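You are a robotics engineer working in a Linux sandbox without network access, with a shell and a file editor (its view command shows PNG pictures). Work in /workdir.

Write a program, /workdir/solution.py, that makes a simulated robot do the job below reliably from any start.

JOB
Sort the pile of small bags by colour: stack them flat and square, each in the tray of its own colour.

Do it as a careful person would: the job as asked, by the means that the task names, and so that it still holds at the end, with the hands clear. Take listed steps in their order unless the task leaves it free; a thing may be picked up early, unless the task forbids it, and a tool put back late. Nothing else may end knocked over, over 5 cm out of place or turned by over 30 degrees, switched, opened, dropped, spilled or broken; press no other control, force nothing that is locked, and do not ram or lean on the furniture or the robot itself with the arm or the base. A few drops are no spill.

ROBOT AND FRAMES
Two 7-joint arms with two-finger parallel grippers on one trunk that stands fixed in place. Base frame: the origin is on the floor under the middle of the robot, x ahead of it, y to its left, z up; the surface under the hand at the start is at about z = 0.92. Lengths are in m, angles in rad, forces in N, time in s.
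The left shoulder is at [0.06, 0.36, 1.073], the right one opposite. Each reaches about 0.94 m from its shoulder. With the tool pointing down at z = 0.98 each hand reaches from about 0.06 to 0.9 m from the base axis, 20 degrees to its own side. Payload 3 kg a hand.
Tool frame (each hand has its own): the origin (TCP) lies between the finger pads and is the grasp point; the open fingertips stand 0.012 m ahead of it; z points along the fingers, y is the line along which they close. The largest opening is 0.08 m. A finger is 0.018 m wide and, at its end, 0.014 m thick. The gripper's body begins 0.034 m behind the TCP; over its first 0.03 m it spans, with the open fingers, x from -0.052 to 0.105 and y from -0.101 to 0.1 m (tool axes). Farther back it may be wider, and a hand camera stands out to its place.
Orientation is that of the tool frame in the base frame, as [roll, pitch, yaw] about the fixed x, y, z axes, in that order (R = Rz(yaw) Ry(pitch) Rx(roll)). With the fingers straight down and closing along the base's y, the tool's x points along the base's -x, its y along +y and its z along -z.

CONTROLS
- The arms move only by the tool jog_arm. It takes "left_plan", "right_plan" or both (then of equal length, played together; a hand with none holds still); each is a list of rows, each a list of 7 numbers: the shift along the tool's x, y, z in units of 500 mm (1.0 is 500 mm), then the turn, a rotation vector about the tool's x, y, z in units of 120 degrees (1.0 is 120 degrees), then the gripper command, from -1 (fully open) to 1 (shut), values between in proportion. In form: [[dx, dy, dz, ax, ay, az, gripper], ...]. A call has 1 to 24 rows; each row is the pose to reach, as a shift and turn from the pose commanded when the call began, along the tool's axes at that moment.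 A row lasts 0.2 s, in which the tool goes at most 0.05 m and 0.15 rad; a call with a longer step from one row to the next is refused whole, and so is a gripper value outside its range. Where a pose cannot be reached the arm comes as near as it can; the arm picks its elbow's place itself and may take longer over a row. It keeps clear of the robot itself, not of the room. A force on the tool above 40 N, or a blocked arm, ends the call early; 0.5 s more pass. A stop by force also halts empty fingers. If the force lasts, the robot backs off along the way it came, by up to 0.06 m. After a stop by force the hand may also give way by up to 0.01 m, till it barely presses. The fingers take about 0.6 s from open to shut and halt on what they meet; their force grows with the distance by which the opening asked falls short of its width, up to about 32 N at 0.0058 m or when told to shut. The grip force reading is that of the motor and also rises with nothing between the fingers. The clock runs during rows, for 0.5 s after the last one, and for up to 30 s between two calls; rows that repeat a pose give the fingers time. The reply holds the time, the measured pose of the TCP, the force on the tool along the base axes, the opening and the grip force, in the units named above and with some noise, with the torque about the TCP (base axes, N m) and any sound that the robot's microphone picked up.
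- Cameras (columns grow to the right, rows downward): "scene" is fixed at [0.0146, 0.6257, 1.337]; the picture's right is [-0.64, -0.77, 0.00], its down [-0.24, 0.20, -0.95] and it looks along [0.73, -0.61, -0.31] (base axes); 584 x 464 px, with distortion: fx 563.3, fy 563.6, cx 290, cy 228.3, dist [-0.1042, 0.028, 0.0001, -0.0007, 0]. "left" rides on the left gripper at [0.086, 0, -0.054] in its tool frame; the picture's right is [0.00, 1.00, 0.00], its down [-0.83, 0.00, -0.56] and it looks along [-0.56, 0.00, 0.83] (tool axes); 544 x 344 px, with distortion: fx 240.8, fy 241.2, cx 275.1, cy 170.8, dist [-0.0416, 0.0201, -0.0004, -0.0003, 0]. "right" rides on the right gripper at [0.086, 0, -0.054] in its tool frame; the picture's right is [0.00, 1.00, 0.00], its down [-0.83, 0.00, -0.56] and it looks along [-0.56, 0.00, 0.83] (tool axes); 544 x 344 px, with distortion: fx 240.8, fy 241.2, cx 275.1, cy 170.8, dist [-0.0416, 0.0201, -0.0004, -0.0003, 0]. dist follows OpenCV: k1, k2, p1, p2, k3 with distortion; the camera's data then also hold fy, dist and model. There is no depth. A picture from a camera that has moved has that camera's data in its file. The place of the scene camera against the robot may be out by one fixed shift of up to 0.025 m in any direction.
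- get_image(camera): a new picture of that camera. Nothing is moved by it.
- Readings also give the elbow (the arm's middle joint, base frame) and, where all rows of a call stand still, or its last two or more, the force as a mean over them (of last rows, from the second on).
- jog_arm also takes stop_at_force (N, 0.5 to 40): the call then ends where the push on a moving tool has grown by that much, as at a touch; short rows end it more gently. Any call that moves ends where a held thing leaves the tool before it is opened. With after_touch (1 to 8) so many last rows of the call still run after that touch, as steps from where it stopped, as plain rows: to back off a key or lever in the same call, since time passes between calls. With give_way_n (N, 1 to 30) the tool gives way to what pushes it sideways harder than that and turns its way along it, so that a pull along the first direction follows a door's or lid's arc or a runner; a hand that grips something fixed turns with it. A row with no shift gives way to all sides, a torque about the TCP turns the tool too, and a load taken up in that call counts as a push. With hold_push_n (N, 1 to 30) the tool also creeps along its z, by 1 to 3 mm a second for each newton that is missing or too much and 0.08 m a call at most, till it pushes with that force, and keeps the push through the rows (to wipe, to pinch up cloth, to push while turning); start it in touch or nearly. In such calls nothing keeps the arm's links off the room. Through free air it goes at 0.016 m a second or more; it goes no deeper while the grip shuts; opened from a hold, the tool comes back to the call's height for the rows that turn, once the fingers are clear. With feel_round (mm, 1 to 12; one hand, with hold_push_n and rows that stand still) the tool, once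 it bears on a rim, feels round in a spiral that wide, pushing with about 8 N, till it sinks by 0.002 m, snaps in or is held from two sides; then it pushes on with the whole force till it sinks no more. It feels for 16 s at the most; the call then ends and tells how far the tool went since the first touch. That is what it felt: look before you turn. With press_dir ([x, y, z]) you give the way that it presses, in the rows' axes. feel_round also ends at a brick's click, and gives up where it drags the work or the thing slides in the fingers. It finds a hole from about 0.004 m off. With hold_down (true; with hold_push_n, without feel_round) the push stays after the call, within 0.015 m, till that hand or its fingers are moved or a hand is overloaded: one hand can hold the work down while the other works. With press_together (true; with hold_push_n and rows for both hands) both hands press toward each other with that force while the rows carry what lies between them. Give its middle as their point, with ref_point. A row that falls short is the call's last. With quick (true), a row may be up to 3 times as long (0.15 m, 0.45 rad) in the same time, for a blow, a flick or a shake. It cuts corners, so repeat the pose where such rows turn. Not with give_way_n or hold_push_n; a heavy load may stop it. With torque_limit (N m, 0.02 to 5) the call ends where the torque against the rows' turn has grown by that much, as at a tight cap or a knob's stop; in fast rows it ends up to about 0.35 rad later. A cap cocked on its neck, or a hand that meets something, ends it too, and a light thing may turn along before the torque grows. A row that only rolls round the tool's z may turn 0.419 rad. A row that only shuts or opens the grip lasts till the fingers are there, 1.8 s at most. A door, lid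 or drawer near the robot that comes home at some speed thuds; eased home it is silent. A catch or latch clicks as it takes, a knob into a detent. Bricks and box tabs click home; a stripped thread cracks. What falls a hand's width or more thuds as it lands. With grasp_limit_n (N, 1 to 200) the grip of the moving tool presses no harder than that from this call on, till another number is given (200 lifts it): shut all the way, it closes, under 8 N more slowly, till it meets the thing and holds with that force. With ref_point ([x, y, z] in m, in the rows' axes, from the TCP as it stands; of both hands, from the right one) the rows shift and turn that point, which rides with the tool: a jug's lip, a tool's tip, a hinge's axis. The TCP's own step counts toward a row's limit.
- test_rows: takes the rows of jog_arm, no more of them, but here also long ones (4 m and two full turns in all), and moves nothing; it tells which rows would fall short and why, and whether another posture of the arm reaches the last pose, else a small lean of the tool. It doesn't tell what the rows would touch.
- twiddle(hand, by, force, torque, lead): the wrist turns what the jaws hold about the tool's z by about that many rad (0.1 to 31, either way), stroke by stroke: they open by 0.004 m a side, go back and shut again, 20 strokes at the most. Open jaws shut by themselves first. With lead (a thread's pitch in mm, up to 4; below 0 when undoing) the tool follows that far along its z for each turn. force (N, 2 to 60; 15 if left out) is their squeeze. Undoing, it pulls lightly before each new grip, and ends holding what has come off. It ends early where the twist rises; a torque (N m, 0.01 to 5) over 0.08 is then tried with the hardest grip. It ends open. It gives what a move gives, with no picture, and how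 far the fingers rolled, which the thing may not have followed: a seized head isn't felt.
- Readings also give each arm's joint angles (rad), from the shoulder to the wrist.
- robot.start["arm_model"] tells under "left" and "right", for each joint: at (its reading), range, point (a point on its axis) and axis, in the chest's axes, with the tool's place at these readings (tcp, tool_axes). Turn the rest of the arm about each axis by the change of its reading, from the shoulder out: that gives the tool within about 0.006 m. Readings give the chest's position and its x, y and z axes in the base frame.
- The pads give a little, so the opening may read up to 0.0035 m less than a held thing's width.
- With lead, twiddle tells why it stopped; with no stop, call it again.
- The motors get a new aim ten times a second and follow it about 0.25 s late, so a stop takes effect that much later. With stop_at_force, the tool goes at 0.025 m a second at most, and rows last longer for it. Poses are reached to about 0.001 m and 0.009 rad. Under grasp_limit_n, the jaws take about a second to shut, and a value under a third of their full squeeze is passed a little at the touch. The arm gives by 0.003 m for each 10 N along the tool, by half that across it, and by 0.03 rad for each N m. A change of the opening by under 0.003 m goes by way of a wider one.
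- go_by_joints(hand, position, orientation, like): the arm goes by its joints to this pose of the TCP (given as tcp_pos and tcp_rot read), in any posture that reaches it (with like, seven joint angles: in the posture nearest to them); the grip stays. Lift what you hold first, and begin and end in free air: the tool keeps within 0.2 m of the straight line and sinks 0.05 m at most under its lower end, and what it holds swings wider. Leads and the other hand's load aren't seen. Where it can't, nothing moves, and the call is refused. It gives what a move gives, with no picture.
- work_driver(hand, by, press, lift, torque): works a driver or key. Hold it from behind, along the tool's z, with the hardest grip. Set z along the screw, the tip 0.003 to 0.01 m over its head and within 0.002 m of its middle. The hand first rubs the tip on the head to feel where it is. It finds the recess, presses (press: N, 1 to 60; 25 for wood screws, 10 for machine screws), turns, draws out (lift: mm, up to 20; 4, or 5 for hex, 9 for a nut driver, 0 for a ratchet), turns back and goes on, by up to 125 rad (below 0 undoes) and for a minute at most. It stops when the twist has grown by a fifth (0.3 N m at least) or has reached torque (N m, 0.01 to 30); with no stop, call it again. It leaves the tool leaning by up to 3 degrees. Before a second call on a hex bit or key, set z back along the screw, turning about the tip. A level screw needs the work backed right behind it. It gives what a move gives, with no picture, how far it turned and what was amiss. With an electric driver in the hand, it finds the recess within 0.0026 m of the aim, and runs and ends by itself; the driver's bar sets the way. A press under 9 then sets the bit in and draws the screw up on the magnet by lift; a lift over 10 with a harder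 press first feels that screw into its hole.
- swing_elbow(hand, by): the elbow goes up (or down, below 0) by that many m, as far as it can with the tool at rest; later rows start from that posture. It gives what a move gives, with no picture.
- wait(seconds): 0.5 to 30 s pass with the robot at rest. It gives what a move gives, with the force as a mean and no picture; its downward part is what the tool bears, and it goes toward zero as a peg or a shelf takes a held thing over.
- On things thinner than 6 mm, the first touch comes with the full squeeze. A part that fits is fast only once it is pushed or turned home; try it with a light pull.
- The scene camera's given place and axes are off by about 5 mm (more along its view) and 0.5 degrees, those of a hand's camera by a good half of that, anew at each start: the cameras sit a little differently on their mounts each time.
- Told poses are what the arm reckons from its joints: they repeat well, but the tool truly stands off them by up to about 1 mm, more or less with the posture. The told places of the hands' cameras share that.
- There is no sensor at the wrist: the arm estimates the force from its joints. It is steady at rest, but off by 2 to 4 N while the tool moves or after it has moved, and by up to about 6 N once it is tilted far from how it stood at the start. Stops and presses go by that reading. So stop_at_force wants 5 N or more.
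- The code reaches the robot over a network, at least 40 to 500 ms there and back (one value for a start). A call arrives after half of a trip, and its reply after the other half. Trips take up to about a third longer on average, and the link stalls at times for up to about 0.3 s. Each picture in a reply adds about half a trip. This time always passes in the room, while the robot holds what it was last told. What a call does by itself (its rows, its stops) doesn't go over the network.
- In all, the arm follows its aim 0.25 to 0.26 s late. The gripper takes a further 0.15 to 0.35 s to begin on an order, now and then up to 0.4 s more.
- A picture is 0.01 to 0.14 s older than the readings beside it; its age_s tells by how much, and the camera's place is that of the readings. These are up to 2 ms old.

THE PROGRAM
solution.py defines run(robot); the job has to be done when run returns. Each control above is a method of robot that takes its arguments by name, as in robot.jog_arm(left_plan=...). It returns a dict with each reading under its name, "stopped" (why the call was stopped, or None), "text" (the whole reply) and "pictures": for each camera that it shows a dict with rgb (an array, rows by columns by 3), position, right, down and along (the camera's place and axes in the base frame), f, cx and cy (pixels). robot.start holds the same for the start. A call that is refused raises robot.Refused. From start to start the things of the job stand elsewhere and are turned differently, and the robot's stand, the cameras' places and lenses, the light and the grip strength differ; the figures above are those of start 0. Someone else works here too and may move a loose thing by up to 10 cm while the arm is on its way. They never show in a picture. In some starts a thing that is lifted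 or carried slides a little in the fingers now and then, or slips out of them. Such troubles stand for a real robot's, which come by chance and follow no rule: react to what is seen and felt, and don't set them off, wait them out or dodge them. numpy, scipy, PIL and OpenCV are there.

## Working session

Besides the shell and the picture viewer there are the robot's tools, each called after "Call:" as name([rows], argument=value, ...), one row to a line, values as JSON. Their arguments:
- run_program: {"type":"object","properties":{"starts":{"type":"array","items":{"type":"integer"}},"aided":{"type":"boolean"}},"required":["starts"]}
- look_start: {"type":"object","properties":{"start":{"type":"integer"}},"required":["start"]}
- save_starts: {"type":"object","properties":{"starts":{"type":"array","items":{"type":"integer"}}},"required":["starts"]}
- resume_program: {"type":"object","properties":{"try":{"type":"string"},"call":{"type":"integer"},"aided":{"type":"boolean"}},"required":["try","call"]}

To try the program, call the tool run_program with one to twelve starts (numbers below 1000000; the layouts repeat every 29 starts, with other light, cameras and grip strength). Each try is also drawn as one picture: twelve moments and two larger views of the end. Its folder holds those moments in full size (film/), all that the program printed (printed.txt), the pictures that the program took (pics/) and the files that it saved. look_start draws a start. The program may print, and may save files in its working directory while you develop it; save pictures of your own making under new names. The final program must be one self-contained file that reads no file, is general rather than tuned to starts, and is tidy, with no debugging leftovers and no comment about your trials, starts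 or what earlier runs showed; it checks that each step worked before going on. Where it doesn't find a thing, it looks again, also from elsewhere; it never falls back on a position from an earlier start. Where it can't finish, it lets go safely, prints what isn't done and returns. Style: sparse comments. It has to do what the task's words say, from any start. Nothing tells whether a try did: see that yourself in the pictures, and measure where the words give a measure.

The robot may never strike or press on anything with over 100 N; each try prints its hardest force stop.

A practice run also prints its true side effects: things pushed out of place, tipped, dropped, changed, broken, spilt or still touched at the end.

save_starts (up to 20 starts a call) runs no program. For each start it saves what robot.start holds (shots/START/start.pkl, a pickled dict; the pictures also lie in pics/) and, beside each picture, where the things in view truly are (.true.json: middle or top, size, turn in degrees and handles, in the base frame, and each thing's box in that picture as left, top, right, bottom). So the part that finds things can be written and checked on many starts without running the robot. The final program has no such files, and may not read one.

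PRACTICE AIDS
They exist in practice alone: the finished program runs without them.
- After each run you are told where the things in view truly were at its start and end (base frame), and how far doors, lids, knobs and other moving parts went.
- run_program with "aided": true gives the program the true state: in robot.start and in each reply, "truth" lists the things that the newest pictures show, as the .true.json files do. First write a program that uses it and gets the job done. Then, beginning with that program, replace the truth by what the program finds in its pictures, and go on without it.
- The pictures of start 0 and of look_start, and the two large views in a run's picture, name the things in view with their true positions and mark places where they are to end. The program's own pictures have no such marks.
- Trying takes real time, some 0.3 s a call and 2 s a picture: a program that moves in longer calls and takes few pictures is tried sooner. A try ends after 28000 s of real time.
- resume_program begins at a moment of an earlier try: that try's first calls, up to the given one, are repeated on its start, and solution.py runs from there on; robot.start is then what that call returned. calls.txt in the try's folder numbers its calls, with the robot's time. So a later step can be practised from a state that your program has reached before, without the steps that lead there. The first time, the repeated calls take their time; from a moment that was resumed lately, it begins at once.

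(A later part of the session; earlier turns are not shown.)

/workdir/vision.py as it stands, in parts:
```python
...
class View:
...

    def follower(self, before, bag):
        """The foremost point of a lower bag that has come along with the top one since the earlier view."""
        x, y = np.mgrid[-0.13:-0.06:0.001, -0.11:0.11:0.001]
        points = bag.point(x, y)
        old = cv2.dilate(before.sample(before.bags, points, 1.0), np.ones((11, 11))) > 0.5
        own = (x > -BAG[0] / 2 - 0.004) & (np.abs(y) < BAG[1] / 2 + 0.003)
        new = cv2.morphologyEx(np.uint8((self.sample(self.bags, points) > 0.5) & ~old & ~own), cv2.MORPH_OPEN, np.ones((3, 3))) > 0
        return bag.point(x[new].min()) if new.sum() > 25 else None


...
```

```bash
cd /workdir; echo S0; tail -12 runs/015_start0/log.txt | cut -c1-400; echo S18; cat runs/015_start18/log.txt | cut -c1-200; echo S25;  grep -E "==|slide|!!|calib|TROUBLE|stack|laid|opened" runs/015_start25/log.txt | sed -E 's/TRUE (. \[[^]]*\] [-0-9.]* top [0-9.]*).*/TRUE \1/; s/follower/f/' | cut -c1-300
```

```text
S0
   4 survey blue s0.42 err [11.0 -2.1 0.0] 0.8 
   4 survey red s0.77 err [2.5 -4.3 -2.0] 0.6 
   10 calibrate left [ 2.4 -0.5  0.1 -1.4 -5.5 -3.1] red s0.93 err [1.5 0.2 -2.4] 0.5 
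   12 inspect green s0.72 err [0.1 0.3 -0.2] 0.3 free dz -2.1
   14 inspect blue s0.85 err [2.0 1.2 -0.2] 0.1 free dz -1.2
   20 calibrate right [ 2.1 -2.4 -0.6 -2.3  0.   1.7] red s0.92 err [0.3 0.0 -1.9] 0.1 
   22 inspect red s0.63 err [-1.2 -0.6 -0.1] -0.1 free dz -2.2
   24 top red s1.00 err [-0.2 0.3 -1.9] 0.0 free dz -0.0
== red right t 36.4
!! OFF 25 right [  33.7   55.3 -118. ] [0.646, 1.18, 0.487, 0.443, -0.201, 1.627, -0.977]
TROUBLE an arm was stopped on its way
!! OFF 26 right [ 163.7  666.9 -249.5] [0.635, 1.143, 0.471, 0.492, -0.18, 1.616, -0.974]
S18
   4 survey red s0.55 err [-9.0 -1.4 -0.1] 1.3 
   4 survey green s0.53 err [-7.0 0.5 -0.0] -0.0 
   4 survey blue s0.59 err [-11.6 4.0 -0.1] 0.0 
   4 survey red s0.91 err [-0.3 2.8 -4.9] 0.1 
   10 calibrate left [-3.1 -0.5  0.4  0.7 -1.3 -1.2] red s0.87 err [-0.3 0.3 -4.0] 0.1 
   12 inspect green s0.50 err [0.8 3.3 -0.2] -0.1 free dz -4.1
   14 inspect green s0.50 err [0.8 0.7 -0.3] -0.0 free dz -3.7
   16 inspect green s0.48 err [0.9 0.7 -0.5] -0.1 free dz -3.6
TROUBLE the green tray could not be made out
end 23.6
S25
   13 calibrate left [ 0.  -1.4  4.5 -1.1 -5.6 -2.4] red s0.88 err [-0.4 0.3 -1.7] -0.1 
   23 calibrate right [ 1.9 -0.2  3.1  0.3  1.9  2.7] red s0.95 err [-0.7 0.2 -1.6] -0.2 
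== red right t 31.2
   31 slide press 1.0 len 25 share 0.51 s1.00 f None over 14 ('true 12', [-13, 0, 0, 0, 0], '[-0.5 0.0 -1.6] -0.1', 'droop 1 top 0')
   33 slide press 2.0 len 12 share 0.51 s1.00 f None over 20 ('true 19', [-20, 0, 0, 0, 0], '[-0.2 0.1 -1.7] -0.2', 'droop 1 top 0')
   35 slide press 3.0 len 8 share 1.04 s0.99 f None over 28 ('true 27', [-28, 1, 1, 1, 1], '[-0.5 0.3 -1.8] -0.1', 'droop 2 top 0')
!! MOVED drink carton [0.83, -0.31, 0.972] [0.93, -0.31, 0.972] 60.6
   40 laid [[-75, 74, 74], [-75, -76, 71], [100, -73, 1], [99, 77, 1]]
!! MOVED drink carton [0.93, -0.31, 0.972] [0.83, -0.31, 0.972] 62.8
!! MOVED drink carton [0.83, -0.31, 0.972] [0.93, -0.31, 0.972] 62.8
   42 opened [[-101, 73, 1], [-99, -77, 1], [101, -73, 1], [99, 77, 1]]
!! MOVED drink carton [0.93, -0.31, 0.972] [0.83, -0.31, 0.972] 64.5
   44 stack s1.00 [0.1 0.4 -9.6] 0.7 TRUE r [0.0 0.0 -10.2] 1.0 top 0.925
== green left t 71.1
   50 slide press 1.0 len 26 share 0.41 s0.99 f None over 11 ('true 5', [-11, 0, 0, -1, 0], '[-0.2 0.3 -2.2] -0.3', 'droop 1 top 0')
   52 slide press 2.0 len 15 share 0.54 s1.00 f None over 19 ('true 14', [-19, 0, 0, 0, 0], '[-0.1 -0.2 -2.5] -0.3', 'droop 1 top 0')
   54 slide press 3.0 len 8 share 1.17 s0.99 f None over 28 ('true 23', [-28, 0, 0, 0, 0], '[0.1 0.2 -2.7] -0.1', 'droop 1 top 0')
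   59 laid [[-75, 77, 73], [-76, -73, 71], [98, -74, 1], [99, 76, 1]]
   61 opened [[-101, 77, 1], [-102, -73, 1], [98, -74, 1], [98, 76, 1]]
   63 stack s0.55 [-1.2 1.8 -9.6] 0.0 TRUE g [-1.7 1.5 -10.2] -0.3 top 0.925
== blue left t 107.1
   67 slide press 3.0 len 26 share 0.45 s0.99 f None over 12 ('true 8', [-11, 0, 0, 0, 0], '[-0.7 0.4 -1.7] -0.1', 'droop 1 top 0')
   69 slide press 4.0 len 14 share 0.78 s0.99 f None over 23 ('true 20', [-23, 0, 0, 0, 0], '[-0.5 0.2 -1.8] -0.3', 'droop 1 top 2')
   74 laid [[-78, 74, 72], [-76, -76, 73], [99, -75, 1], [98, 75, 1]]
   76 opened [[-101, 74, 1], [-101, -76, 1], [99, -75, 1], [99, 75, 1]]
   78 stack s0.93 [-0.9 -0.1 -10.3] 0.2 TRUE b [-1.0 -0.5 -10.2] 0.3 top 0.926
== red right t 139.2
   84 slide press 3.0 len 25 share 0.91 s0.92 f None over 24 ('true 18', [-23, 0, 0, 0, 0], '[-0.5 0.1 -2.1] -0.1', 'droop 1 top 2')
!! MOVED drink carton [0.83, -0.31, 0.972] [0.93, -0.31, 0.972] 159.8
   89 laid [[-76, 73, 76], [-77, -76, 73], [99, -75, 3], [98, 75, 3]]
!! MOVED drink carton [0.93, -0.31, 0.972] [0.83, -0.31, 0.972] 161.3
!! MOVED drink carton [0.83, -0.31, 0.972] [0.93, -0.31, 0.972] 161.3
   91 opened [[-102, 74, 3], [-101, -76, 3], [99, -75, 3], [98, 75, 3]]
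!! MOVED drink carton [0.93, -0.31, 0.972] [0.83, -0.31, 0.972] 163.0
   93 stack s1.00 [-1.2 -0.5 -7.3] 0.2 TRUE r [-1.5 -0.5 -8.2] 0.1 top 0.929
== green left t 169.6
   99 slide press 4.0 len 31 share 0.93 s0.59 f None over 24 ('true 27', [-30, 0, 1, 1, 1], '[0.7 0.8 -2.1] -0.4', 'droop 2 top 2')
   104 laid [[-77, 74, 74], [-76, -76, 73], [100, -75, 3], [99, 75, 3]]
   106 opened [[-101, 74, 3], [-100, -76, 3], [100, -75, 3], [99, 75, 3]]
   108 stack s0.86 [-1.6 1.3 -7.2] 0.4 TRUE g [-0.5 -0.5 -8.2] 0.3 top 0.929
== red right t 197.6
   114 slide press 3.0 len 24 share 1.02 s0.97 f None over 27 ('true 21', [-25, 0, 0, 0, 0], '[-0.6 0.4 -2.1] -0.1', 'droop 1 top 0')
!! MOVED drink carton [0.83, -0.31, 0.972] [0.93, -0.31, 0.972] 215.8
   119 laid [[-76, 75, 78], [-78, -75, 76], [97, -74, 5], [97, 76, 5]]
!! MOVED drink carton [0.93, -0.31, 0.972] [0.83, -0.31, 0.972] 217.5
!! MOVED drink carton [0.83, -0.31, 0.972] [0.93, -0.31, 0.972] 217.5
   121 opened [[-103, 74, 5], [-102, -76, 5], [98, -74, 5], [97, 76, 5]]
   123 stack s1.00 [-2.9 -0.3 -4.9] 0.2 TRUE r [-2.5 -0.0 -6.2] 0.4 top 0.931
== blue left t 225.8
   129 slide press 4.0 len 27 share 0.86 s0.54 f None over 22 ('true 24', [-23, 2, 2, 2, 3], '[0.2 -0.0 -1.6] -0.3', 'droop 1 top 2')
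   134 laid [[-76, 74, 73], [-74, -75, 72], [99, -75, 3], [99, 75, 3]]
   136 opened [[-101, 75, 3], [-101, -75, 3], [99, -75, 3], [99, 75, 3]]
   138 stack s0.98 [-0.7 -0.2 -8.2] -0.1 TRUE b [-1.0 0.0 -8.2] 0.0 top 0.929
== blue left t 251.8
   142 slide press 4.0 len 28 share 0.98 s0.96 f None over 26 ('true 25', [-28, -2, -1, 0], '[0.3 0.2 -1.5] -0.2', 'droop 2 top 1')
   147 laid [[-74, 75, 76], [-76, -75, 75], [98, -78, 5], [100, 72, 5]]
   149 opened [[-100, 75, 5], [-102, -75, 5], [98, -78, 5], [100, 72, 5]]
   151 stack s0.99 [-1.0 -1.0 -6.1] -0.9 TRUE b [-1.0 -1.5 -6.2] -0.9 top 0.931
== green left t 277.4
   155 slide press 4.0 len 25 share 0.88 s0.52 f None over 23 ('true 26', [-22, 2, 3], '[-0.2 -0.1 -2.1] -0.4', 'droop 2 top 2')
   160 laid [[-75, 75, 76], [-76, -75, 75], [99, -76, 5], [100, 74, 5]]
   162 opened [[-100, 75, 5], [-101, -75, 5], [99, -76, 5], [100, 74, 5]]
   164 stack s0.86 [-0.1 0.1 -5.3] -0.3 TRUE g [-0.5 -0.5 -6.2] -0.3 top 0.931
== red right t 307.2
!! OFF 169 right [  24.1   60.5 -122.9] [-0.41, 1.206, 1.552, 1.752, -1.159, 1.557, -0.937]
TROUBLE an arm was stopped on its way
```

```bash
cd /workdir && cat motion.py && cat main.py
```

```text
import numpy as np
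from scipy.spatial.transform import Rotation

UP = np.array([0.0, 0.0, 1.0])
OPEN, SHUT = 0.08, 0.0
TIP, FINGER_WIDTH, FINGER_THICKNESS = 0.012, 0.018, 0.014


def heading(yaw):
    return np.array([np.cos(yaw), np.sin(yaw), 0.0])


def at(point, z):
    return np.array([point[0], point[1], z])


def to(pos=None, rot=None, gap=None, rows=1):
    """One leg of a way; what is left out stays as it is."""
    return pos, rot, gap, rows


class Hand:
    """One arm. It works with the fingers closing along a bag's length and the camera on its outer side."""

    def __init__(self, side, start):
        self.side = side
        self.sign = 1 if side == 'left' else -1
        self.read(start)
        self.aim = (self.pos, self.rot, OPEN)
        start.setdefault('arm_model', {side: {'point': [[0.06, 0.36 * sg, 0]]} for side, sg in (('left', 1), ('right', -1))})  #D
        self.shoulder = np.add(start['arm_model'][side]['point'][0], start['chest position'])
        self.mount = np.zeros(6)  # correction of the camera's place and axes
        self.press = 0.001  # how far under a bag's seen edge the fingertips are sent to get a hold on it

    def read(self, reply):
        self.pos = np.array(reply[self.side + '_tcp_pos'])
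        self.rot = Rotation.from_euler('xyz', reply[self.side + '_tcp_rot']).as_matrix()
        self.gap = reply[self.side + '_finger_gap']

    def frame(self, yaw, tilt=0, lean=0):
        """The fingers point `tilt` degrees ahead of straight down; the wrist leans `lean` degrees outward."""
        z = heading(yaw) * np.sin(np.radians(tilt)) - UP * np.cos(np.radians(tilt))
        x = self.sign * heading(yaw + np.pi / 2)
        return np.c_[x, np.cross(z, x), z] @ Rotation.from_euler('y', -lean, degrees=True).as_matrix()

    def slack(self, pos, rot):
        """How far the arm is from full stretch at this pose."""
        arm = pos - 0.207 * rot[:, 2] - self.shoulder
        along = arm @ rot[:, 2]
        return 0.719 - np.hypot(along, np.linalg.norm(arm - along * rot[:, 2]) - 0.088)

    def within_reach(self, pos, rot):
        while self.slack(pos, rot) < 0.02:
            pos = pos + 0.01 * at(self.shoulder - pos, 0)
        return to(pos, rot)

    def poses(self, way, step):
        out = []
        p0, r0, g0 = self.aim
        for p, r, g, least in way:
            p, r, g = (p0 if p is None else p), (r0 if r is None else r), (g0 if g is None else g)
            turn = Rotation.from_matrix(r0.T @ r).as_rotvec()
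            n = int(np.ceil(max(np.linalg.norm(p - p0) / step, np.linalg.norm(turn) / 0.14, least)))
            for t in np.arange(1, n + 1) / n:
                out.append((p0 + t * (p - p0), r0 @ Rotation.from_rotvec(t * turn).as_matrix(), g))
            p0, r0, g0 = p, r, g
        return out

    def row(self, pose):
        p0, r0, _ = self.aim
        shift = r0.T @ (pose[0] - p0) / 0.5
        turn = Rotation.from_matrix(r0.T @ pose[1]).as_rotvec() / np.radians(120)
        return [float(v) for v in (*shift, *turn, 1 - 2 * pose[2] / OPEN)]
import numpy as np
from motion import *
from vision import *

RIM, FLOOR, THICK = 0.016, 0.004, 0.002
OVERHANG, STROKE = 0.021, 0.016
JAWS = 0.05
# Laying a hanging bag down: the hand's distance from the bag's far end, its height and its tilt.
LAY_ARC = [(0.056, 0.215, 52), (0.054, 0.184, 52), (0.070, 0.178, 50), (0.090, 0.170, 48),
           (0.114, 0.155, 45), (0.138, 0.130, 42), (0.157, 0.100, 36), (0.171, 0.072, 30)]


class Trouble(Exception):
    pass


class Sorter:
    def __init__(self, robot):
        self.robot = robot
        self.hands = [Hand(side, robot.start) for side in ('left', 'right')]
        self.out = set(self.hands)
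        self.trays = {}
        self.stacked = dict.fromkeys(PAINT, 0)
        self.pile = None
        self.table = TABLE

    # Moving and looking

    def play(self, ways, step=0.048):
        plans = {hand: hand.poses(way, step) for hand, way in ways.items()}
        length = max(map(len, plans.values()))
        plans = {hand: plan + plan[-1:] * (length - len(plan)) for hand, plan in plans.items()}
        for first in range(0, length, 24):
            part = {hand: plan[first:first + 24] for hand, plan in plans.items()}
            reply = self.robot.jog_arm(**{hand.side + '_plan': [hand.row(pose) for pose in poses] for hand, poses in part.items()})
            for hand in self.hands:
                hand.read(reply)
            short = reply['stopped'] or any(np.linalg.norm(hand.pos - poses[-1][0]) > 0.008 for hand, poses in part.items())
            dbg.moved(reply, part, short)  #D
            for hand, poses in part.items():
                hand.aim = (hand.pos, hand.rot, hand.aim[2]) if short else poses[-1]
            if short:
                raise Trouble('an arm was stopped on its way')

    def way_home(self, hand):
        pos = hand.aim[0]
        return [to(np.array([0.44, pos[1], max(pos[2], 1.2)]), gap=OPEN), to(np.array([0.42, hand.sign * 0.45, 1.25]))]

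    def move(self, hand, *way, step=0.048):
        """Moves one hand; the other one makes room first."""
        ways = {other: self.way_home(other) for other in self.out - {hand}}
        ways[hand] = [to(rows=5)] * len(ways) + list(way)
        self.out = {hand}
        self.play(ways, step)

    def look(self, hand):
        return View(self.robot.get_image(camera=hand.side)['pictures'][hand.side], hand.mount)

    # Finding the things

    def survey(self):
        """Finds the trays and the pile from high up."""
        for x, y in ((0.42, 0.25), (0.48, 0.18), (0.36, 0.33)):
            self.play({hand: [to(np.array([x, hand.pos[1], 1.27])), to(np.array([x, hand.sign * y, 1.27]), hand.frame(hand.sign * np.pi / 2))]
                       for hand in self.hands})
            views = [self.look(hand) for hand in self.hands]
            anywhere = Rect([0.7, 0, TABLE + RIM], 0, TRAY)
            for colour in PAINT:
                found = [self.find_tray(view, colour, view.search(view.tray(colour), anywhere, 0.45, 0.6, cell=0.005)) for view in views]
                tray = max(found, key=lambda rect: rect.score)
                dbg.tray('survey', colour, tray)  #D
                if tray.score > 0.3:
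                    self.trays[colour] = tray
            piles = [self.find_pile(view) for view in views]
            colour, bag = max(filter(None, piles), key=lambda pile: pile[1].score, default=(None, None))
            if len(self.trays) == len(PAINT) and bag and bag.score > 0.5:
                dbg.bag('survey', colour, bag)  #D
                self.pile = bag
                return colour
        raise Trouble('the pile and the three trays were not all found')

    def find_tray(self, view, colour, guess, reach=0.02):
        return view.fit(view.paint[colour], view.search(view.tray(colour), guess, reach, 0.05 + 2 * reach))

    def find_pile(self, view):
        """The colour and place of the largest bag outside the trays, at whatever height."""
        for colour, patch in view.patches(TABLE + 0.04, self.trays.values())[:1]:
            centre = view.origin + (patch.centre - view.origin) / np.sqrt(patch.score)
            if patch.score > 0.6 and centre[2] > TABLE - 0.02:
                return colour, view.fit(view.bag[colour], view.search(view.bag[colour], Rect(centre, patch.yaw, BAG), 0.03, 0.2), 0.02)

    def lean(self, hand):
        """The least outward lean with which the hand reaches over the pile."""
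        for lean in range(0, 30, 5):
            pos, rot = self.over_pile(hand, lean)[:2]
            if min(hand.slack(pos, rot), hand.slack(self.pile.point(0.012) + 0.03 * UP, rot)) > 0.02:
                return lean
        raise Trouble('the pile is out of reach')

    def over_pile(self, hand, lean):
        pos = self.pile.point(-0.04, hand.sign * (0.025 + 0.002 * lean)) + 0.14 * UP
        return to(pos, hand.frame(self.pile.yaw, 0, lean), OPEN)

    def calibrate(self, hand, colour):
        """Corrects the hand's camera by three views of the top bag, which also gives the pile's height."""
        pile = self.pile
        for _ in range(3):
            views = []
            for leg in (hand.within_reach(pile.centre + [-0.055, 0, 0.16], hand.frame(hand.sign * np.pi / 2)),
                        self.over_pile(hand, self.lean(hand)),
                        hand.within_reach(pile.point(-0.14, hand.sign * 0.02) + 0.1 * UP, hand.frame(pile.yaw, 35))):
                self.move(hand, leg)
                views.append(self.look(hand))
            mount, bag = find_mount(views, colour, pile)
            dbg.bag('calibrate %s %s' % (hand.side, np.round(mount * 1e3, 1)), colour, bag)  #D
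            if bag.score > 0.7:
                hand.mount, self.pile = mount, bag
                return
            colour, pile = self.find_pile(views[1]) or (colour, pile)
            self.pile = pile
        raise Trouble('the top bag could not be measured')

    def top_bag(self, hand):
        """Looks at the pile. Gives the view, and the top bag's colour and place if one is left."""
        for _ in range(3):
            self.move(hand, self.over_pile(hand, self.lean(hand)))
            view = self.look(hand)
            patches = [patch for patch in view.patches(self.pile.centre[2], self.trays.values())
                       if patch[1].score > 0.25 and np.linalg.norm(patch[1].centre - self.pile.centre) < 0.16]
            if not patches:
                return view, None, None
            colour, patch = patches[0]
            bag = view.fit(view.bag[colour], view.search(view.bag[colour], Rect(patch.centre, patch.yaw, BAG), 0.04, 0.25, far=0.3))
            dbg.bag('top', colour, bag, view.fit(view.bag[colour], bag, 0.01))  #D
            if np.linalg.norm(bag.centre - self.pile.centre) < 0.04 and bag.score > 0.5:
                return view, colour, bag
            self.pile = bag
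        raise Trouble('the top bag of the pile could not be made out')

    def hand_for(self, colour):
        tray = self.trays[colour]
        return max(self.hands, key=lambda hand: hand.slack(at(tray.point(0.045), self.table + 0.22), hand.frame(tray.yaw, 52)))

    def inspect(self, hand, colour, *first):
        """Looks into a tray from close by and notes where it stands."""
        for reach in (0.03, 0.12, 0.12):
            tray = self.trays[colour]
            self.move(hand, *first, to(tray.point(-0.08) + 0.16 * UP, hand.frame(tray.yaw, 20, -8), OPEN))
            first, view = (), self.look(hand)
            found = self.find_tray(view, colour, tray, reach)
            dbg.tray('inspect', colour, found, view.fit(view.paint[colour], found, 0.01))  #D
            if found.score > 0.25:
                self.trays[colour] = found
            if found.score > 0.6:
                return view
        raise Trouble(f'the {colour} tray could not be made out')

    # Taking a bag

    def inch(self, hand, bag, length):
        """Arches the top bag between the fingertips, then lifts the near one, so that it springs toward the robot.

        The two fingers push against each other, so the bags below stay where they are.
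        """
        lean = self.lean(hand)
        level, tipped = hand.frame(bag.yaw, 0, lean), hand.frame(bag.yaw, -12, lean)
        tips = TIP * np.cos(np.radians(lean)) + FINGER_WIDTH / 2 * np.sin(np.radians(lean))
        strokes = int(np.ceil(length / STROKE))
        gap = OPEN - 2 * length / strokes
        way = []
        for done in np.arange(strokes) * length / strokes:
            middle = bag.point(0.006 - done) - hand.press * UP
            tcp, pivot = middle + tips * UP, middle + (gap / 2 + FINGER_THICKNESS) * bag.along
            raised = pivot + tipped @ level.T @ (tcp - pivot)
            way += [to(tcp + 0.012 * UP, level, OPEN, 2), to(tcp + 0.004 * UP), to(tcp), to(), to(gap=gap), to(raised, tipped, rows=2), to(), to(raised + 0.016 * UP)]
        self.move(hand, *way, self.over_pile(hand, lean))

    def slide_out(self, hand, before, colour, bag):
        """Works the top bag toward the robot till its edge stands clear of the others."""
        rest = before.pile_front(bag)
        for _ in range(6):
            length = np.clip(OVERHANG + 0.005 - bag.local(rest)[0] - BAG[0] / 2, 0.008, 2 * STROKE)
            self.inch(hand, bag, length)
            view = self.look(hand)
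            guess = Rect(bag.point(-length / 2), bag.yaw, BAG)
            moved = view.fit(view.bag[colour], view.search(view.bag[colour], guess, 0.024, 0.15, far=0))
            share = -bag.local(moved.centre)[0] / length
            follower = view.follower(before, moved)
            dbg.slide(hand, colour, moved, length, share, follower, rest)  #D
            if moved.score < 0.4:
                return None
            if follower is not None:
                rest = min(rest, follower, key=lambda point: point @ bag.along)
            if share < 0.6:
                hand.press = min(hand.press + 0.001, 0.006)
            bag = moved
            if bag.local(rest)[0] + BAG[0] / 2 > OVERHANG:
                return bag
        raise Trouble('the top bag would not slide off the others')

    def grip(self, hand, bag):
        """Slips the lower finger under the overhanging edge, raises it and shuts. True if it holds one bag."""
        edge = bag.point(-BAG[0] / 2, -hand.sign * 0.008) - 0.001 * UP

        def lip(ahead, up, tilt, rows=1):
            rot = hand.frame(bag.yaw, tilt)
            pad = edge + ahead * bag.along + up * UP
            return to(pad + (0.015 - TIP) * rot[:, 2] + JAWS / 2 * hand.sign * rot[:, 1], rot, JAWS, rows)

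        self.move(hand, lip(-0.025, 0.03, 30), lip(-0.012, 0, 30, 2), lip(0.003, 0, 30, 2), lip(0.008, 0.022, 45, 3), to(), to(gap=SHUT), to())
        dbg.log('   gap', hand.gap)  #D
        if 0.001 < hand.gap < 0.0024:
            return True
        self.move(hand, to(gap=JAWS), to(rows=2), lip(-0.012, 0.005, 30, 3), lip(-0.03, 0.005, 30), lip(-0.03, 0.05, 30))
        return False

    # Putting it down

    def carry(self, hand, colour, bag):
        tray = self.trays[colour]
        inward = -hand.sign * 0.008
        self.move(hand, to(bag.point(-0.04, inward) + 0.12 * UP, hand.frame(bag.yaw, 48)), to(bag.point(0, inward) + 0.2 * UP, hand.frame(bag.yaw, 50)),
                  to(tray.point(-0.12, inward) + 0.24 * UP, hand.frame(tray.yaw, 50)))
        view = self.look(hand)
        dbg.tray('hover gap %.4f' % hand.gap, colour, self.find_tray(view, colour, tray))  #D
        if hand.gap < 0.001:
            raise Trouble('a bag slipped out')
        end = at(tray.point(BAG[0] / 2, inward), self.table + FLOOR + THICK * self.stacked[colour])
        arc = [to(end - back * tray.along + up * UP, hand.frame(tray.yaw, tilt), rows=rows) for (back, up, tilt), rows in zip(LAY_ARC, [1, 2, 1, 1, 1, 1, 1, 1])]
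        self.move(hand, arc[0], to(rows=2), *arc[1:], step=0.04)
        dbg.log('   gap', hand.gap)  #D
        self.look(hand); dbg.ends('laid', colour)  #D
        self.move(hand, to(gap=OPEN))  #D
        self.look(hand); dbg.ends('opened', colour)  #D
        view = self.inspect(hand, colour, to(gap=OPEN), to(hand.aim[0] - 0.03 * tray.along + 0.012 * UP, rows=2))
        self.stacked[colour] += 1
        tray = self.trays[colour]
        stack = view.fit(view.bag[colour], view.search(view.bag[colour], Rect(at(tray.centre, end[2] + THICK), tray.yaw, BAG), 0.03, 0.2))
        dbg.stack(colour, tray, stack)  #D

    def sort(self):
        colour = self.survey()
        for hand in self.hands:
            self.calibrate(hand, colour)
            for own in PAINT:
                if self.hand_for(own) is hand:
                    self.inspect(hand, own)
        failures = 0
        while failures < 8:
            view, colour, bag = self.top_bag(hand)
            if colour is None:
                return
            if self.hand_for(colour) is not hand:
                hand = self.hand_for(colour)
                continue
            dbg.log('==', colour, hand.side, 't', dbg.time)  #D
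            bag = self.slide_out(hand, view, colour, bag)
            if bag is None or not self.grip(hand, bag):
                failures += 1
                continue
            self.pile.centre[2] -= THICK
            self.carry(hand, colour, bag)
        raise Trouble('too many tries failed')

    def withdraw(self):
        for hand in self.out:
            self.play({hand: [to(gap=OPEN), to(hand.aim[0] + 0.03 * UP)] + self.way_home(hand)})


def run(robot):
    robot = dbg.wrap(robot)  #D
    sorter = Sorter(robot)
    try:
        sorter.sort()
    except Trouble as trouble:
        print('Not done:', trouble)
        dbg.log('TROUBLE', trouble)  #D
    sorter.withdraw()
    dbg.log('end', dbg.time)  #D
```

```bash
cd /workdir && cat vision.py && cat dbg.py && cat build.py && cat shots.py && ls runs
```

```text
import cv2
import numpy as np
from scipy.optimize import least_squares
from scipy.spatial.transform import Rotation
from motion import UP, heading, at

TABLE = 0.92
BAG = np.array([0.200, 0.150, 0.002])
TRAY = np.array([0.232, 0.178, 0.016])
# Hue in degrees, then the chroma above which it is a tray, and a bag (opponent axes of log colour).
PAINT = {'red': (44, 0.45, 1.13), 'green': (168, 0.22, 0.72), 'blue': (233, 0.16, 0.6)}
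INLIER = 1.3


class Rect:
    """The top of a level slab; its length runs along its heading, away from the robot."""

    def __init__(self, centre, yaw, shape, score=0.0):
        self.centre, self.yaw, self.shape, self.score = np.array(centre, float), yaw, shape, score
        self.size = np.array(shape[:2])
        self.along, self.across = heading(yaw), heading(yaw + np.pi / 2)

    def point(self, along, across=0.0):
        return self.centre + np.multiply.outer(along, self.along) + np.multiply.outer(across, self.across)

    def local(self, points):
        return (points - self.centre) @ np.c_[self.along, self.across]

    def outline(self):
        """Points on the four sides and their outward normals, in the rectangle's own axes."""
        spread = np.linspace(-0.44, 0.44, 23)
        normals = np.repeat([[-1, 0], [1, 0], [0, -1], [0, 1]], len(spread), axis=0)
        return (normals / 2 + normals[:, ::-1] * np.tile(spread, 4)[:, None]) * self.size, normals

    def levels(self, eye, normals):
        """The height of the silhouette on each side: a side that faces the eye shows down to its foot."""
        return self.centre[2] - 0.75 * self.shape[2] * (normals @ self.local(eye) > np.abs(normals) @ self.size / 2)

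    def errors(self, eye, rays, normals):
        """How far outside their sides the rays land, in units of 0.6 mm, with outliers damped."""
        hits = eye + rays * ((self.levels(eye, normals) - eye[2]) / rays[:, 2])[:, None]
        off = ((self.local(hits) * normals).sum(1) - np.abs(normals) @ self.size / 2) / 0.0006
        return np.sign(off) * np.sqrt(np.log1p(off ** 2))


class View:
    """A picture with its camera, and where it shows bags and trays of each colour."""

    def __init__(self, picture, mount):
        self.picture = picture
        self.origin, self.axes = self.camera(mount)
        self.rgb = cv2.GaussianBlur(picture['rgb'].astype(np.float32), (0, 0), 0.7)
        opponent = np.log(self.rgb + 8) @ np.float32([[0.707, 0.408], [-0.707, 0.408], [0, -0.816]])
        x, y = np.mgrid[0.3:0.95:0.01, -0.5:0.5:0.01]
        table = self.sample(opponent, np.dstack([x, y, np.full_like(x, TABLE)]), 9.0).reshape(-1, 2)
        grey = table[np.linalg.norm(table, axis=1) < 0.3]
        opponent -= np.median(grey, axis=0) if len(grey) > 20 else 0
        chroma = np.linalg.norm(opponent, axis=2)
        hue = np.degrees(np.arctan2(opponent[..., 1], opponent[..., 0]))
        self.bag, self.paint = {}, {}
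        for colour, (middle, low, high) in PAINT.items():
            match = np.abs((hue - middle + 180) % 360 - 180) < (16 if colour == 'red' else 30)
            self.bag[colour] = np.float32(match & (chroma > high))
            self.paint[colour] = np.float32(match & (chroma > low))
        self.bags = sum(self.bag.values())

    def tray(self, colour):
        return self.paint[colour] - self.bag[colour] / 2

    def camera(self, mount):
        axes = np.array([self.picture[name] for name in ('right', 'down', 'along')])
        return self.picture['position'] + mount[:3] @ axes, Rotation.from_rotvec(mount[3:]).as_matrix() @ axes

    def pixels(self, points):
        local = (points - self.origin) @ self.axes.T
        flat = local[..., :2] / np.maximum(local[..., 2:], 1e-3)
        radius = np.minimum((flat ** 2).sum(-1, keepdims=True), 4)
        k1, k2 = self.picture['dist'][:2]
        focal = self.picture['f'], self.picture['fy']
        return flat * (1 + k1 * radius + k2 * radius ** 2) * focal + (self.picture['cx'], self.picture['cy'])

    def sample(self, image, points, unseen=0.0):
        where = np.float32(self.pixels(points))
        return cv2.remap(image, where[..., 0], where[..., 1], cv2.INTER_LINEAR, borderValue=(unseen,) * 3)

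    def patches(self, z, masked=()):
        """The patches of bag colour on the plane at height z, largest first, as (colour, rectangle)."""
        cell = 0.003
        x, y = np.mgrid[0.2:1.0:cell, -0.6:0.6:cell]
        points = np.dstack([x, y, np.full_like(x, z)])
        free = np.ones(x.shape, bool)
        for rect in masked:
            landed = self.origin + (points - self.origin) * (rect.centre[2] - self.origin[2]) / (z - self.origin[2])
            free &= (np.abs(rect.local(landed)) > rect.size / 2).any(-1)
        found = []
        for colour, mask in self.bag.items():
            top = cv2.morphologyEx(np.uint8(free & (self.sample(mask, points) > 0.5)), cv2.MORPH_OPEN, np.ones((7, 7)))
            count, labels = cv2.connectedComponents(top)
            for label in range(1, count):
                cells = points[labels == label]
                middle, size, angle = cv2.minAreaRect(np.float32(cells[:, :2] * 1000))
                yaw = np.radians((angle + 90 * (size[0] < size[1]) + 90) % 180 - 90)
                rect = Rect(at(np.array(middle) / 1000, z), yaw, [max(size) / 1000, min(size) / 1000, 0], len(cells) * cell ** 2 / BAG[:2].prod())
                found.append((colour, rect))
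        return sorted(found, key=lambda patch: -patch[1].score)

    def search(self, mask, guess, reach, turn, cell=0.002, far=1.0):
        """The place near the guess where a rectangle of its size fits the mask best."""
        nx, ny = np.round(guess.size / cell / 2).astype(int) + 3
        x, y = np.mgrid[-nx:nx + 1, -ny:ny + 1] * cell
        depth = np.minimum(guess.size[0] / 2 - np.abs(x), guess.size[1] / 2 - np.abs(y)) / cell
        rim = np.where(np.abs(depth) < 3.1, np.clip(depth, -1, 1), 0) * np.where(x > guess.size[0] / 2 - 4 * cell, far, 1)
        kernel = rim / rim[rim > 0].sum() + 2 * (depth > 1) / (depth > 1).sum()
        more = int(reach / cell)
        x, y = np.mgrid[-nx - more:nx + more + 1, -ny - more:ny + more + 1] * cell
        best = Rect(guess.centre, guess.yaw, guess.shape, -np.inf)
        for yaw in guess.yaw + np.linspace(-turn, turn, 1 + 2 * int(turn / cell / 12)):
            frame = Rect(guess.centre, yaw, guess.shape)
            scores = cv2.matchTemplate(self.sample(mask, frame.point(x, y), 0.5), np.float32(kernel), cv2.TM_CCORR)
            _, score, _, (j, i) = cv2.minMaxLoc(scores)
            if score - 2 > best.score:
                best = Rect(frame.point((i - more) * cell, (j - more) * cell), yaw, guess.shape, score - 2)
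        return best

    def edges(self, mask, rect, reach):
        """Rays, in the camera's axes, to where the mask ends near each point of the outline."""
        spots, normals = rect.outline()
        steps = np.arange(-reach - 0.003, reach + 0.003, 0.0004)
        lines = spots[:, None] + steps[:, None] * normals[:, None]
        points = rect.point(lines[..., 0], lines[..., 1])
        points[..., 2] = rect.levels(self.origin, normals)[:, None]
        inside = self.sample(mask, points, np.nan)
        change = np.linalg.norm(np.gradient(self.sample(self.rgb, points), axis=1), axis=2)
        weight = np.nan_to_num(inside[:, :-12] * (1 - inside[:, 12:])) * change[:, 6:-6] ** 2
        found = (weight.max(1) > 0.3) & ~np.isnan(inside).any(1)
        weight *= np.abs(np.arange(weight.shape[1]) - weight.argmax(1)[:, None]) <= 4
        hits = np.einsum('ij,ijk->ik', weight, points[:, 6:-6])[found] / weight.sum(1)[found, None]
        return (hits - self.origin) @ self.axes.T, normals[found]

    def fit(self, mask, rect, loose=0.0001):
        """Settles a rectangle on the edges of the mask; its height may change by about `loose`."""
        height = rect.centre[2]
        for reach in (0.005, 0.003):
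            rays, normals = self.edges(mask, rect, reach)

            def misfit(p):
                off = Rect(p[:3], p[3], rect.shape).errors(self.origin, rays @ self.axes, normals)
                return np.r_[off, (p[2] - height) / loose, (p[:2] - rect.centre[:2]) / 0.02, (p[3] - rect.yaw) / 0.2]

            best = least_squares(misfit, [*rect.centre, rect.yaw], x_scale=0.001)
            rect = Rect(best.x[:3], best.x[3], rect.shape, np.sum(np.abs(best.fun[:-4]) < INLIER) / len(rect.outline()[0]))
        return rect

    def pile_front(self, bag):
        """The point of the pile nearest to the robot, on the middle of the top bag's width."""
        x, y = np.mgrid[-0.15:-0.09:0.001, -0.025:0.026:0.005]
        covered = self.sample(self.bags, bag.point(x, y)).max(1) > 0.5
        return bag.point(x[covered.argmax(), 0] if covered.any() else -BAG[0] / 2)

    def follower(self, before, bag):
        """The foremost point of a lower bag that has come along with the top one since the earlier view."""
        x, y = np.mgrid[-0.13:-0.06:0.001, -0.11:0.11:0.001]
        points = bag.point(x, y)
        old = cv2.dilate(before.sample(before.bags, points, 1.0), np.ones((11, 11))) > 0.5
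        own = (x > -BAG[0] / 2 - 0.004) & (np.abs(y) < BAG[1] / 2 + 0.003)
        new = cv2.morphologyEx(np.uint8((self.sample(self.bags, points) > 0.5) & ~old & ~own), cv2.MORPH_OPEN, np.ones((3, 3))) > 0
        return bag.point(x[new].min()) if new.sum() > 25 else None


def find_mount(views, colour, bag):
    """The camera correction with which several views of one bag agree."""
    mount = np.zeros(6)
    doubt = np.repeat([0.003, 0.005], 3)
    for loose in (0.02, 0.003):
        for view in views:
            view.origin, view.axes = view.camera(mount)
        guesses = [view.search(view.bag[colour], bag, 0.02, 0.1) for view in views]
        edges = [view.edges(view.bag[colour], view.fit(view.bag[colour], guess, loose), 0.003) for view, guess in zip(views, guesses)]

        def misfit(p):
            rect, cameras = Rect(p[6:9], p[9], BAG), [view.camera(p[:6]) for view in views]
            off = [rect.errors(origin, rays @ axes, normals) for (origin, axes), (rays, normals) in zip(cameras, edges)]
            return np.concatenate([*off, 3 * p[:6] / doubt])

        best = least_squares(misfit, [*mount, *bag.centre, bag.yaw], x_scale=0.001)
        mount, bag = best.x[:6], Rect(best.x[6:9], best.x[9], BAG, np.mean(np.abs(best.fun[:-6]) < INLIER))
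    return mount, bag
import json, time as _time
class Dbg:
    def __init__(s): s.f = None; s.time = 0; s.calls = 1; s.truth = []; s.seen = {}
    def log(s, *a):
        if s.f is None: s.f = open('log.txt', 'w', buffering=1)
        s.f.write(' '.join(map(str, a)) + '\n')
    def wrap(s, robot):
        s.tf = open('truth.jsonl', 'w', buffering=1); s.robot = robot
        class Proxy:
            start = robot.start; Refused = robot.Refused
            def __getattr__(p, name):
                def call(**kw):
                    r = getattr(robot, name)(**kw); s.calls += 1; s.time = r.get('time', s.time)
                    if name == 'get_image':
                        s.note(r.get('truth', []))
                        s.tf.write(json.dumps(dict(n=s.calls, cam=kw['camera'], t=s.time, truth=r.get('truth', []))) + '\n')
                    return r
                return call
        s.note(robot.start.get('truth', []))
        return Proxy()
    def note(s, truth):
        s.truth = list({(t['name'], tuple(t['centre'])): t for t in s.truth * (s.time - getattr(s, 'tt', -9) < 0.6) + truth}.values()); s.tt = s.time
        for t in truth:
            if 'bag' not in t['name']:
                old = s.seen.get(t['name'])
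                if old is not None and np.linalg.norm(np.subtract(old, t['centre'])) > 0.0025: s.log('!! MOVED', t['name'], old, t['centre'], s.time)
                s.seen[t['name']] = t['centre']
    def moved(s, reply, part, short):
        first = reply['text'].split('time:')[0].strip()
        extra = [l for l in reply['text'].splitlines() if 'heard' in l]
        if first or extra: s.log('!! TEXT', s.calls, first[:300], extra)
        for h, p in part.items():
            off = (h.pos - p[-1][0]) * 1e3
            s.tf.write(json.dumps(dict(n=s.calls, side=h.side, off=off.round(2).tolist(), aim=p[-1][0].round(3).tolist(), q=reply[h.side + '_joint angles'], F=reply[h.side + '_contact_force'])) + '\n')
            if np.abs(off).max() > 2.5: s.log('!! OFF', s.calls, h.side, off.round(1), reply[h.side + '_joint angles'])
    def bags(s, near=None, r=0.1):
        out = []
        for t in s.truth:
            if 'bag' in t['name']:
                o = np.array(t['own_corners']); v = o[2] - o[1] + o[3] - o[0]
                b = Rect(at(o.mean(0), t['centre'][2] + 0.0008), np.arctan2(v[1], v[0]), BAG); b.t = t; b.colour = t['name'].split()[1]
                if near is None or np.hypot(*(b.centre - near)[:2]) < r: out.append(b)
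        return sorted(out, key=lambda b: -b.centre[2])
    def err(s, T, r):
        d = T.local(r.centre) * 1e3
        return '[%.1f %.1f %.1f] %.1f' % (*d, (r.centre[2] - T.centre[2]) * 1e3, (np.degrees(r.yaw - T.yaw) + 90) % 180 - 90)
    def pos(s, r): return '(%.3f %.3f %.4f) %.1f' % (*r.centre, np.degrees(r.yaw))
    def bag(s, tag, colour, r, free=None):
        B = s.bags(r.centre); s.last = B
        s.log('  ', s.calls, tag, colour, 's%.2f' % r.score, 'err ' + s.err(B[0], r) + (' WRONG' if B[0].colour != colour else '') if B else s.pos(r), 'free dz %.1f' % ((free.centre[2] - r.centre[2]) * 1e3) if free else '')
    def truetray(s, colour):
        for t in s.truth:
            if t['name'] == colour + ' tray': return Rect(at(t['centre'], 0.936), np.radians((t['yaw'] + 180) % 180 - 90), TRAY)
    def tray(s, tag, colour, r, free=None):
        T = s.truetray(colour)
        s.log('  ', s.calls, tag, colour, 's%.2f' % r.score, 'err ' + s.err(T, r) if T else s.pos(r), 'free dz %.1f' % ((free.centre[2] - r.centre[2]) * 1e3) if free else '')
    def slide(s, hand, colour, r, length, share, follower, rest):
        B = s.bags(r.centre); sh = []
        if B and s.last:
            for b in B[:5]:
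                o = min(s.last, key=lambda q: abs(q.centre[2] - b.centre[2]) + (q.colour != b.colour)); sh.append(round(o.local(b.centre)[0] * 1e3))
        over = min([B[0].local(b.point(-0.1))[0] + 0.1 for b in B[1:]], default=1) if B else 0
        s.log('  ', s.calls, 'slide press %.1f len %.0f share %.2f s%.2f' % (hand.press * 1e3, length * 1e3, share, r.score), 'follower', None if follower is None else round((r.local(follower)[0] + 0.1) * 1e3),
              'over %.0f' % ((r.local(rest)[0] + 0.1) * 1e3), ('true %.0f' % (over * 1e3), sh, s.err(B[0], r), 'droop %.0f top %.0f' % ((B[0].t['own_corners'][2][2] - np.mean(B[0].t['own_corners'][:2], 0)[2]) * 1e3, (B[0].t['top_z'] - B[0].t['own_corners'][2][2]) * 1e3)) if B else '')
    def ends(s, tag, colour):
        T = s.truetray(colour); B = s.bags(T.centre) if T else []
        if B: s.log('  ', s.calls, tag, [(np.r_[T.local(np.array(q)), q[2] - 0.924] * 1e3).round().astype(int).tolist() for q in B[0].t['own_corners']])
    def stack(s, colour, tray, stack):
        T = s.truetray(colour); B = s.bags(tray.centre)
        s.log('  ', s.calls, 'stack s%.2f' % stack.score, s.err(tray, stack), 'TRUE', ' | '.join('%s %s top %.3f' % (b.colour[0], s.err(T, b), b.t['top_z']) for b in B) if T else '')
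dbg = Dbg()
import re,sys
final = 'final' in sys.argv
head='''"""Sorts a pile of flat bags by colour into three trays.

The top bag is slid out over the pile's edge with a light touch, gripped by that edge, so that
it gets no crease, and rolled down into its tray from the far end.
"""
import cv2
import numpy as np
from scipy.optimize import least_squares
from scipy.spatial.transform import Rotation

'''
parts=[]
for f in ['motion.py','vision.py']+([] if final else ['dbg.py'])+['main.py']+[a for a in sys.argv[1:] if a.endswith('.py')]:
    L=[l for l in open(f).read().splitlines() if not re.match(r'(import (cv2|numpy)|from (scipy|motion|vision))',l) and not (final and l.endswith('#D'))]
    parts.append('\n'.join(L).strip('\n'))
open('solution.py','w').write(head+'\n\n\n'.join(parts)+'\n')
import pickle,glob,numpy as np,cv2,sys
def load(pat,tags=None):
    out=[]
    for f in sorted(glob.glob(pat)):
        d=pickle.load(open(f,'rb')); d['file']=f
        if tags is None or d['tag'] in tags: out.append(d)
    return out
def sheet(ims,cols,labels=None,sc=1,name='v/m.png'):
    ims=[cv2.resize(np.ascontiguousarray(i),None,fx=sc,fy=sc,interpolation=cv2.INTER_AREA if sc<1 else cv2.INTER_CUBIC) for i in ims]
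    h=max(i.shape[0] for i in ims);w=max(i.shape[1] for i in ims)
    W=np.zeros((h*((len(ims)+cols-1)//cols),w*cols,3),np.uint8)
    for k,i in enumerate(ims):
        if labels: cv2.putText(i,labels[k],(3,12),0,0.4,(255,255,0),1)
        W[h*(k//cols):h*(k//cols)+i.shape[0],w*(k%cols):w*(k%cols)+i.shape[1]]=i
    cv2.imwrite(name,W[...,::-1])
import json
def pic(run,n):
    f=[f for f in glob.glob(f'/workdir/runs/{run}/pics/{n:03d}_*.png')][0]
    d={k:np.array(v) if isinstance(v,list) else v for k,v in json.load(open(f[:-4]+'.json')).items()}; d['rgb']=cv2.imread(f)[...,::-1].copy(); return d
def classes(v):
    o=np.zeros(v.rgb.shape,np.uint8)
    for k,c in enumerate(('red','green','blue')): o[...,k]+=(v.paint[c]*110+v.bag[c]*145).astype(np.uint8)
    return o
def shot(run,n):
    """picture and truth of the get_image that the log numbers n"""
    recs=[r for r in map(json.loads,open(f'/workdir/runs/{run}/truth.jsonl')) if 'cam' in r]
    fs=[f for f in sorted(glob.glob(f'/workdir/runs/{run}/pics/*.png')) if '/000_' not in f][-len(recs):]
    k=[r['n'] for r in recs].index(n); f=fs[k]
    d={k:np.array(v) if isinstance(v,list) else v for k,v in json.load(open(f[:-4]+'.json')).items()}; d['rgb']=cv2.imread(f)[...,::-1].copy()
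    return d,recs[k]['truth']
002_start1
004_start9
005_start9
006_start9
007_start9
008_start3
009_start13
010_start13
010_start14
011_start13
012_start1
012_start14
012_start25
012_start27
013_start1
013_start14
013_start27
014_start27
015_start0
015_start18
015_start25
```

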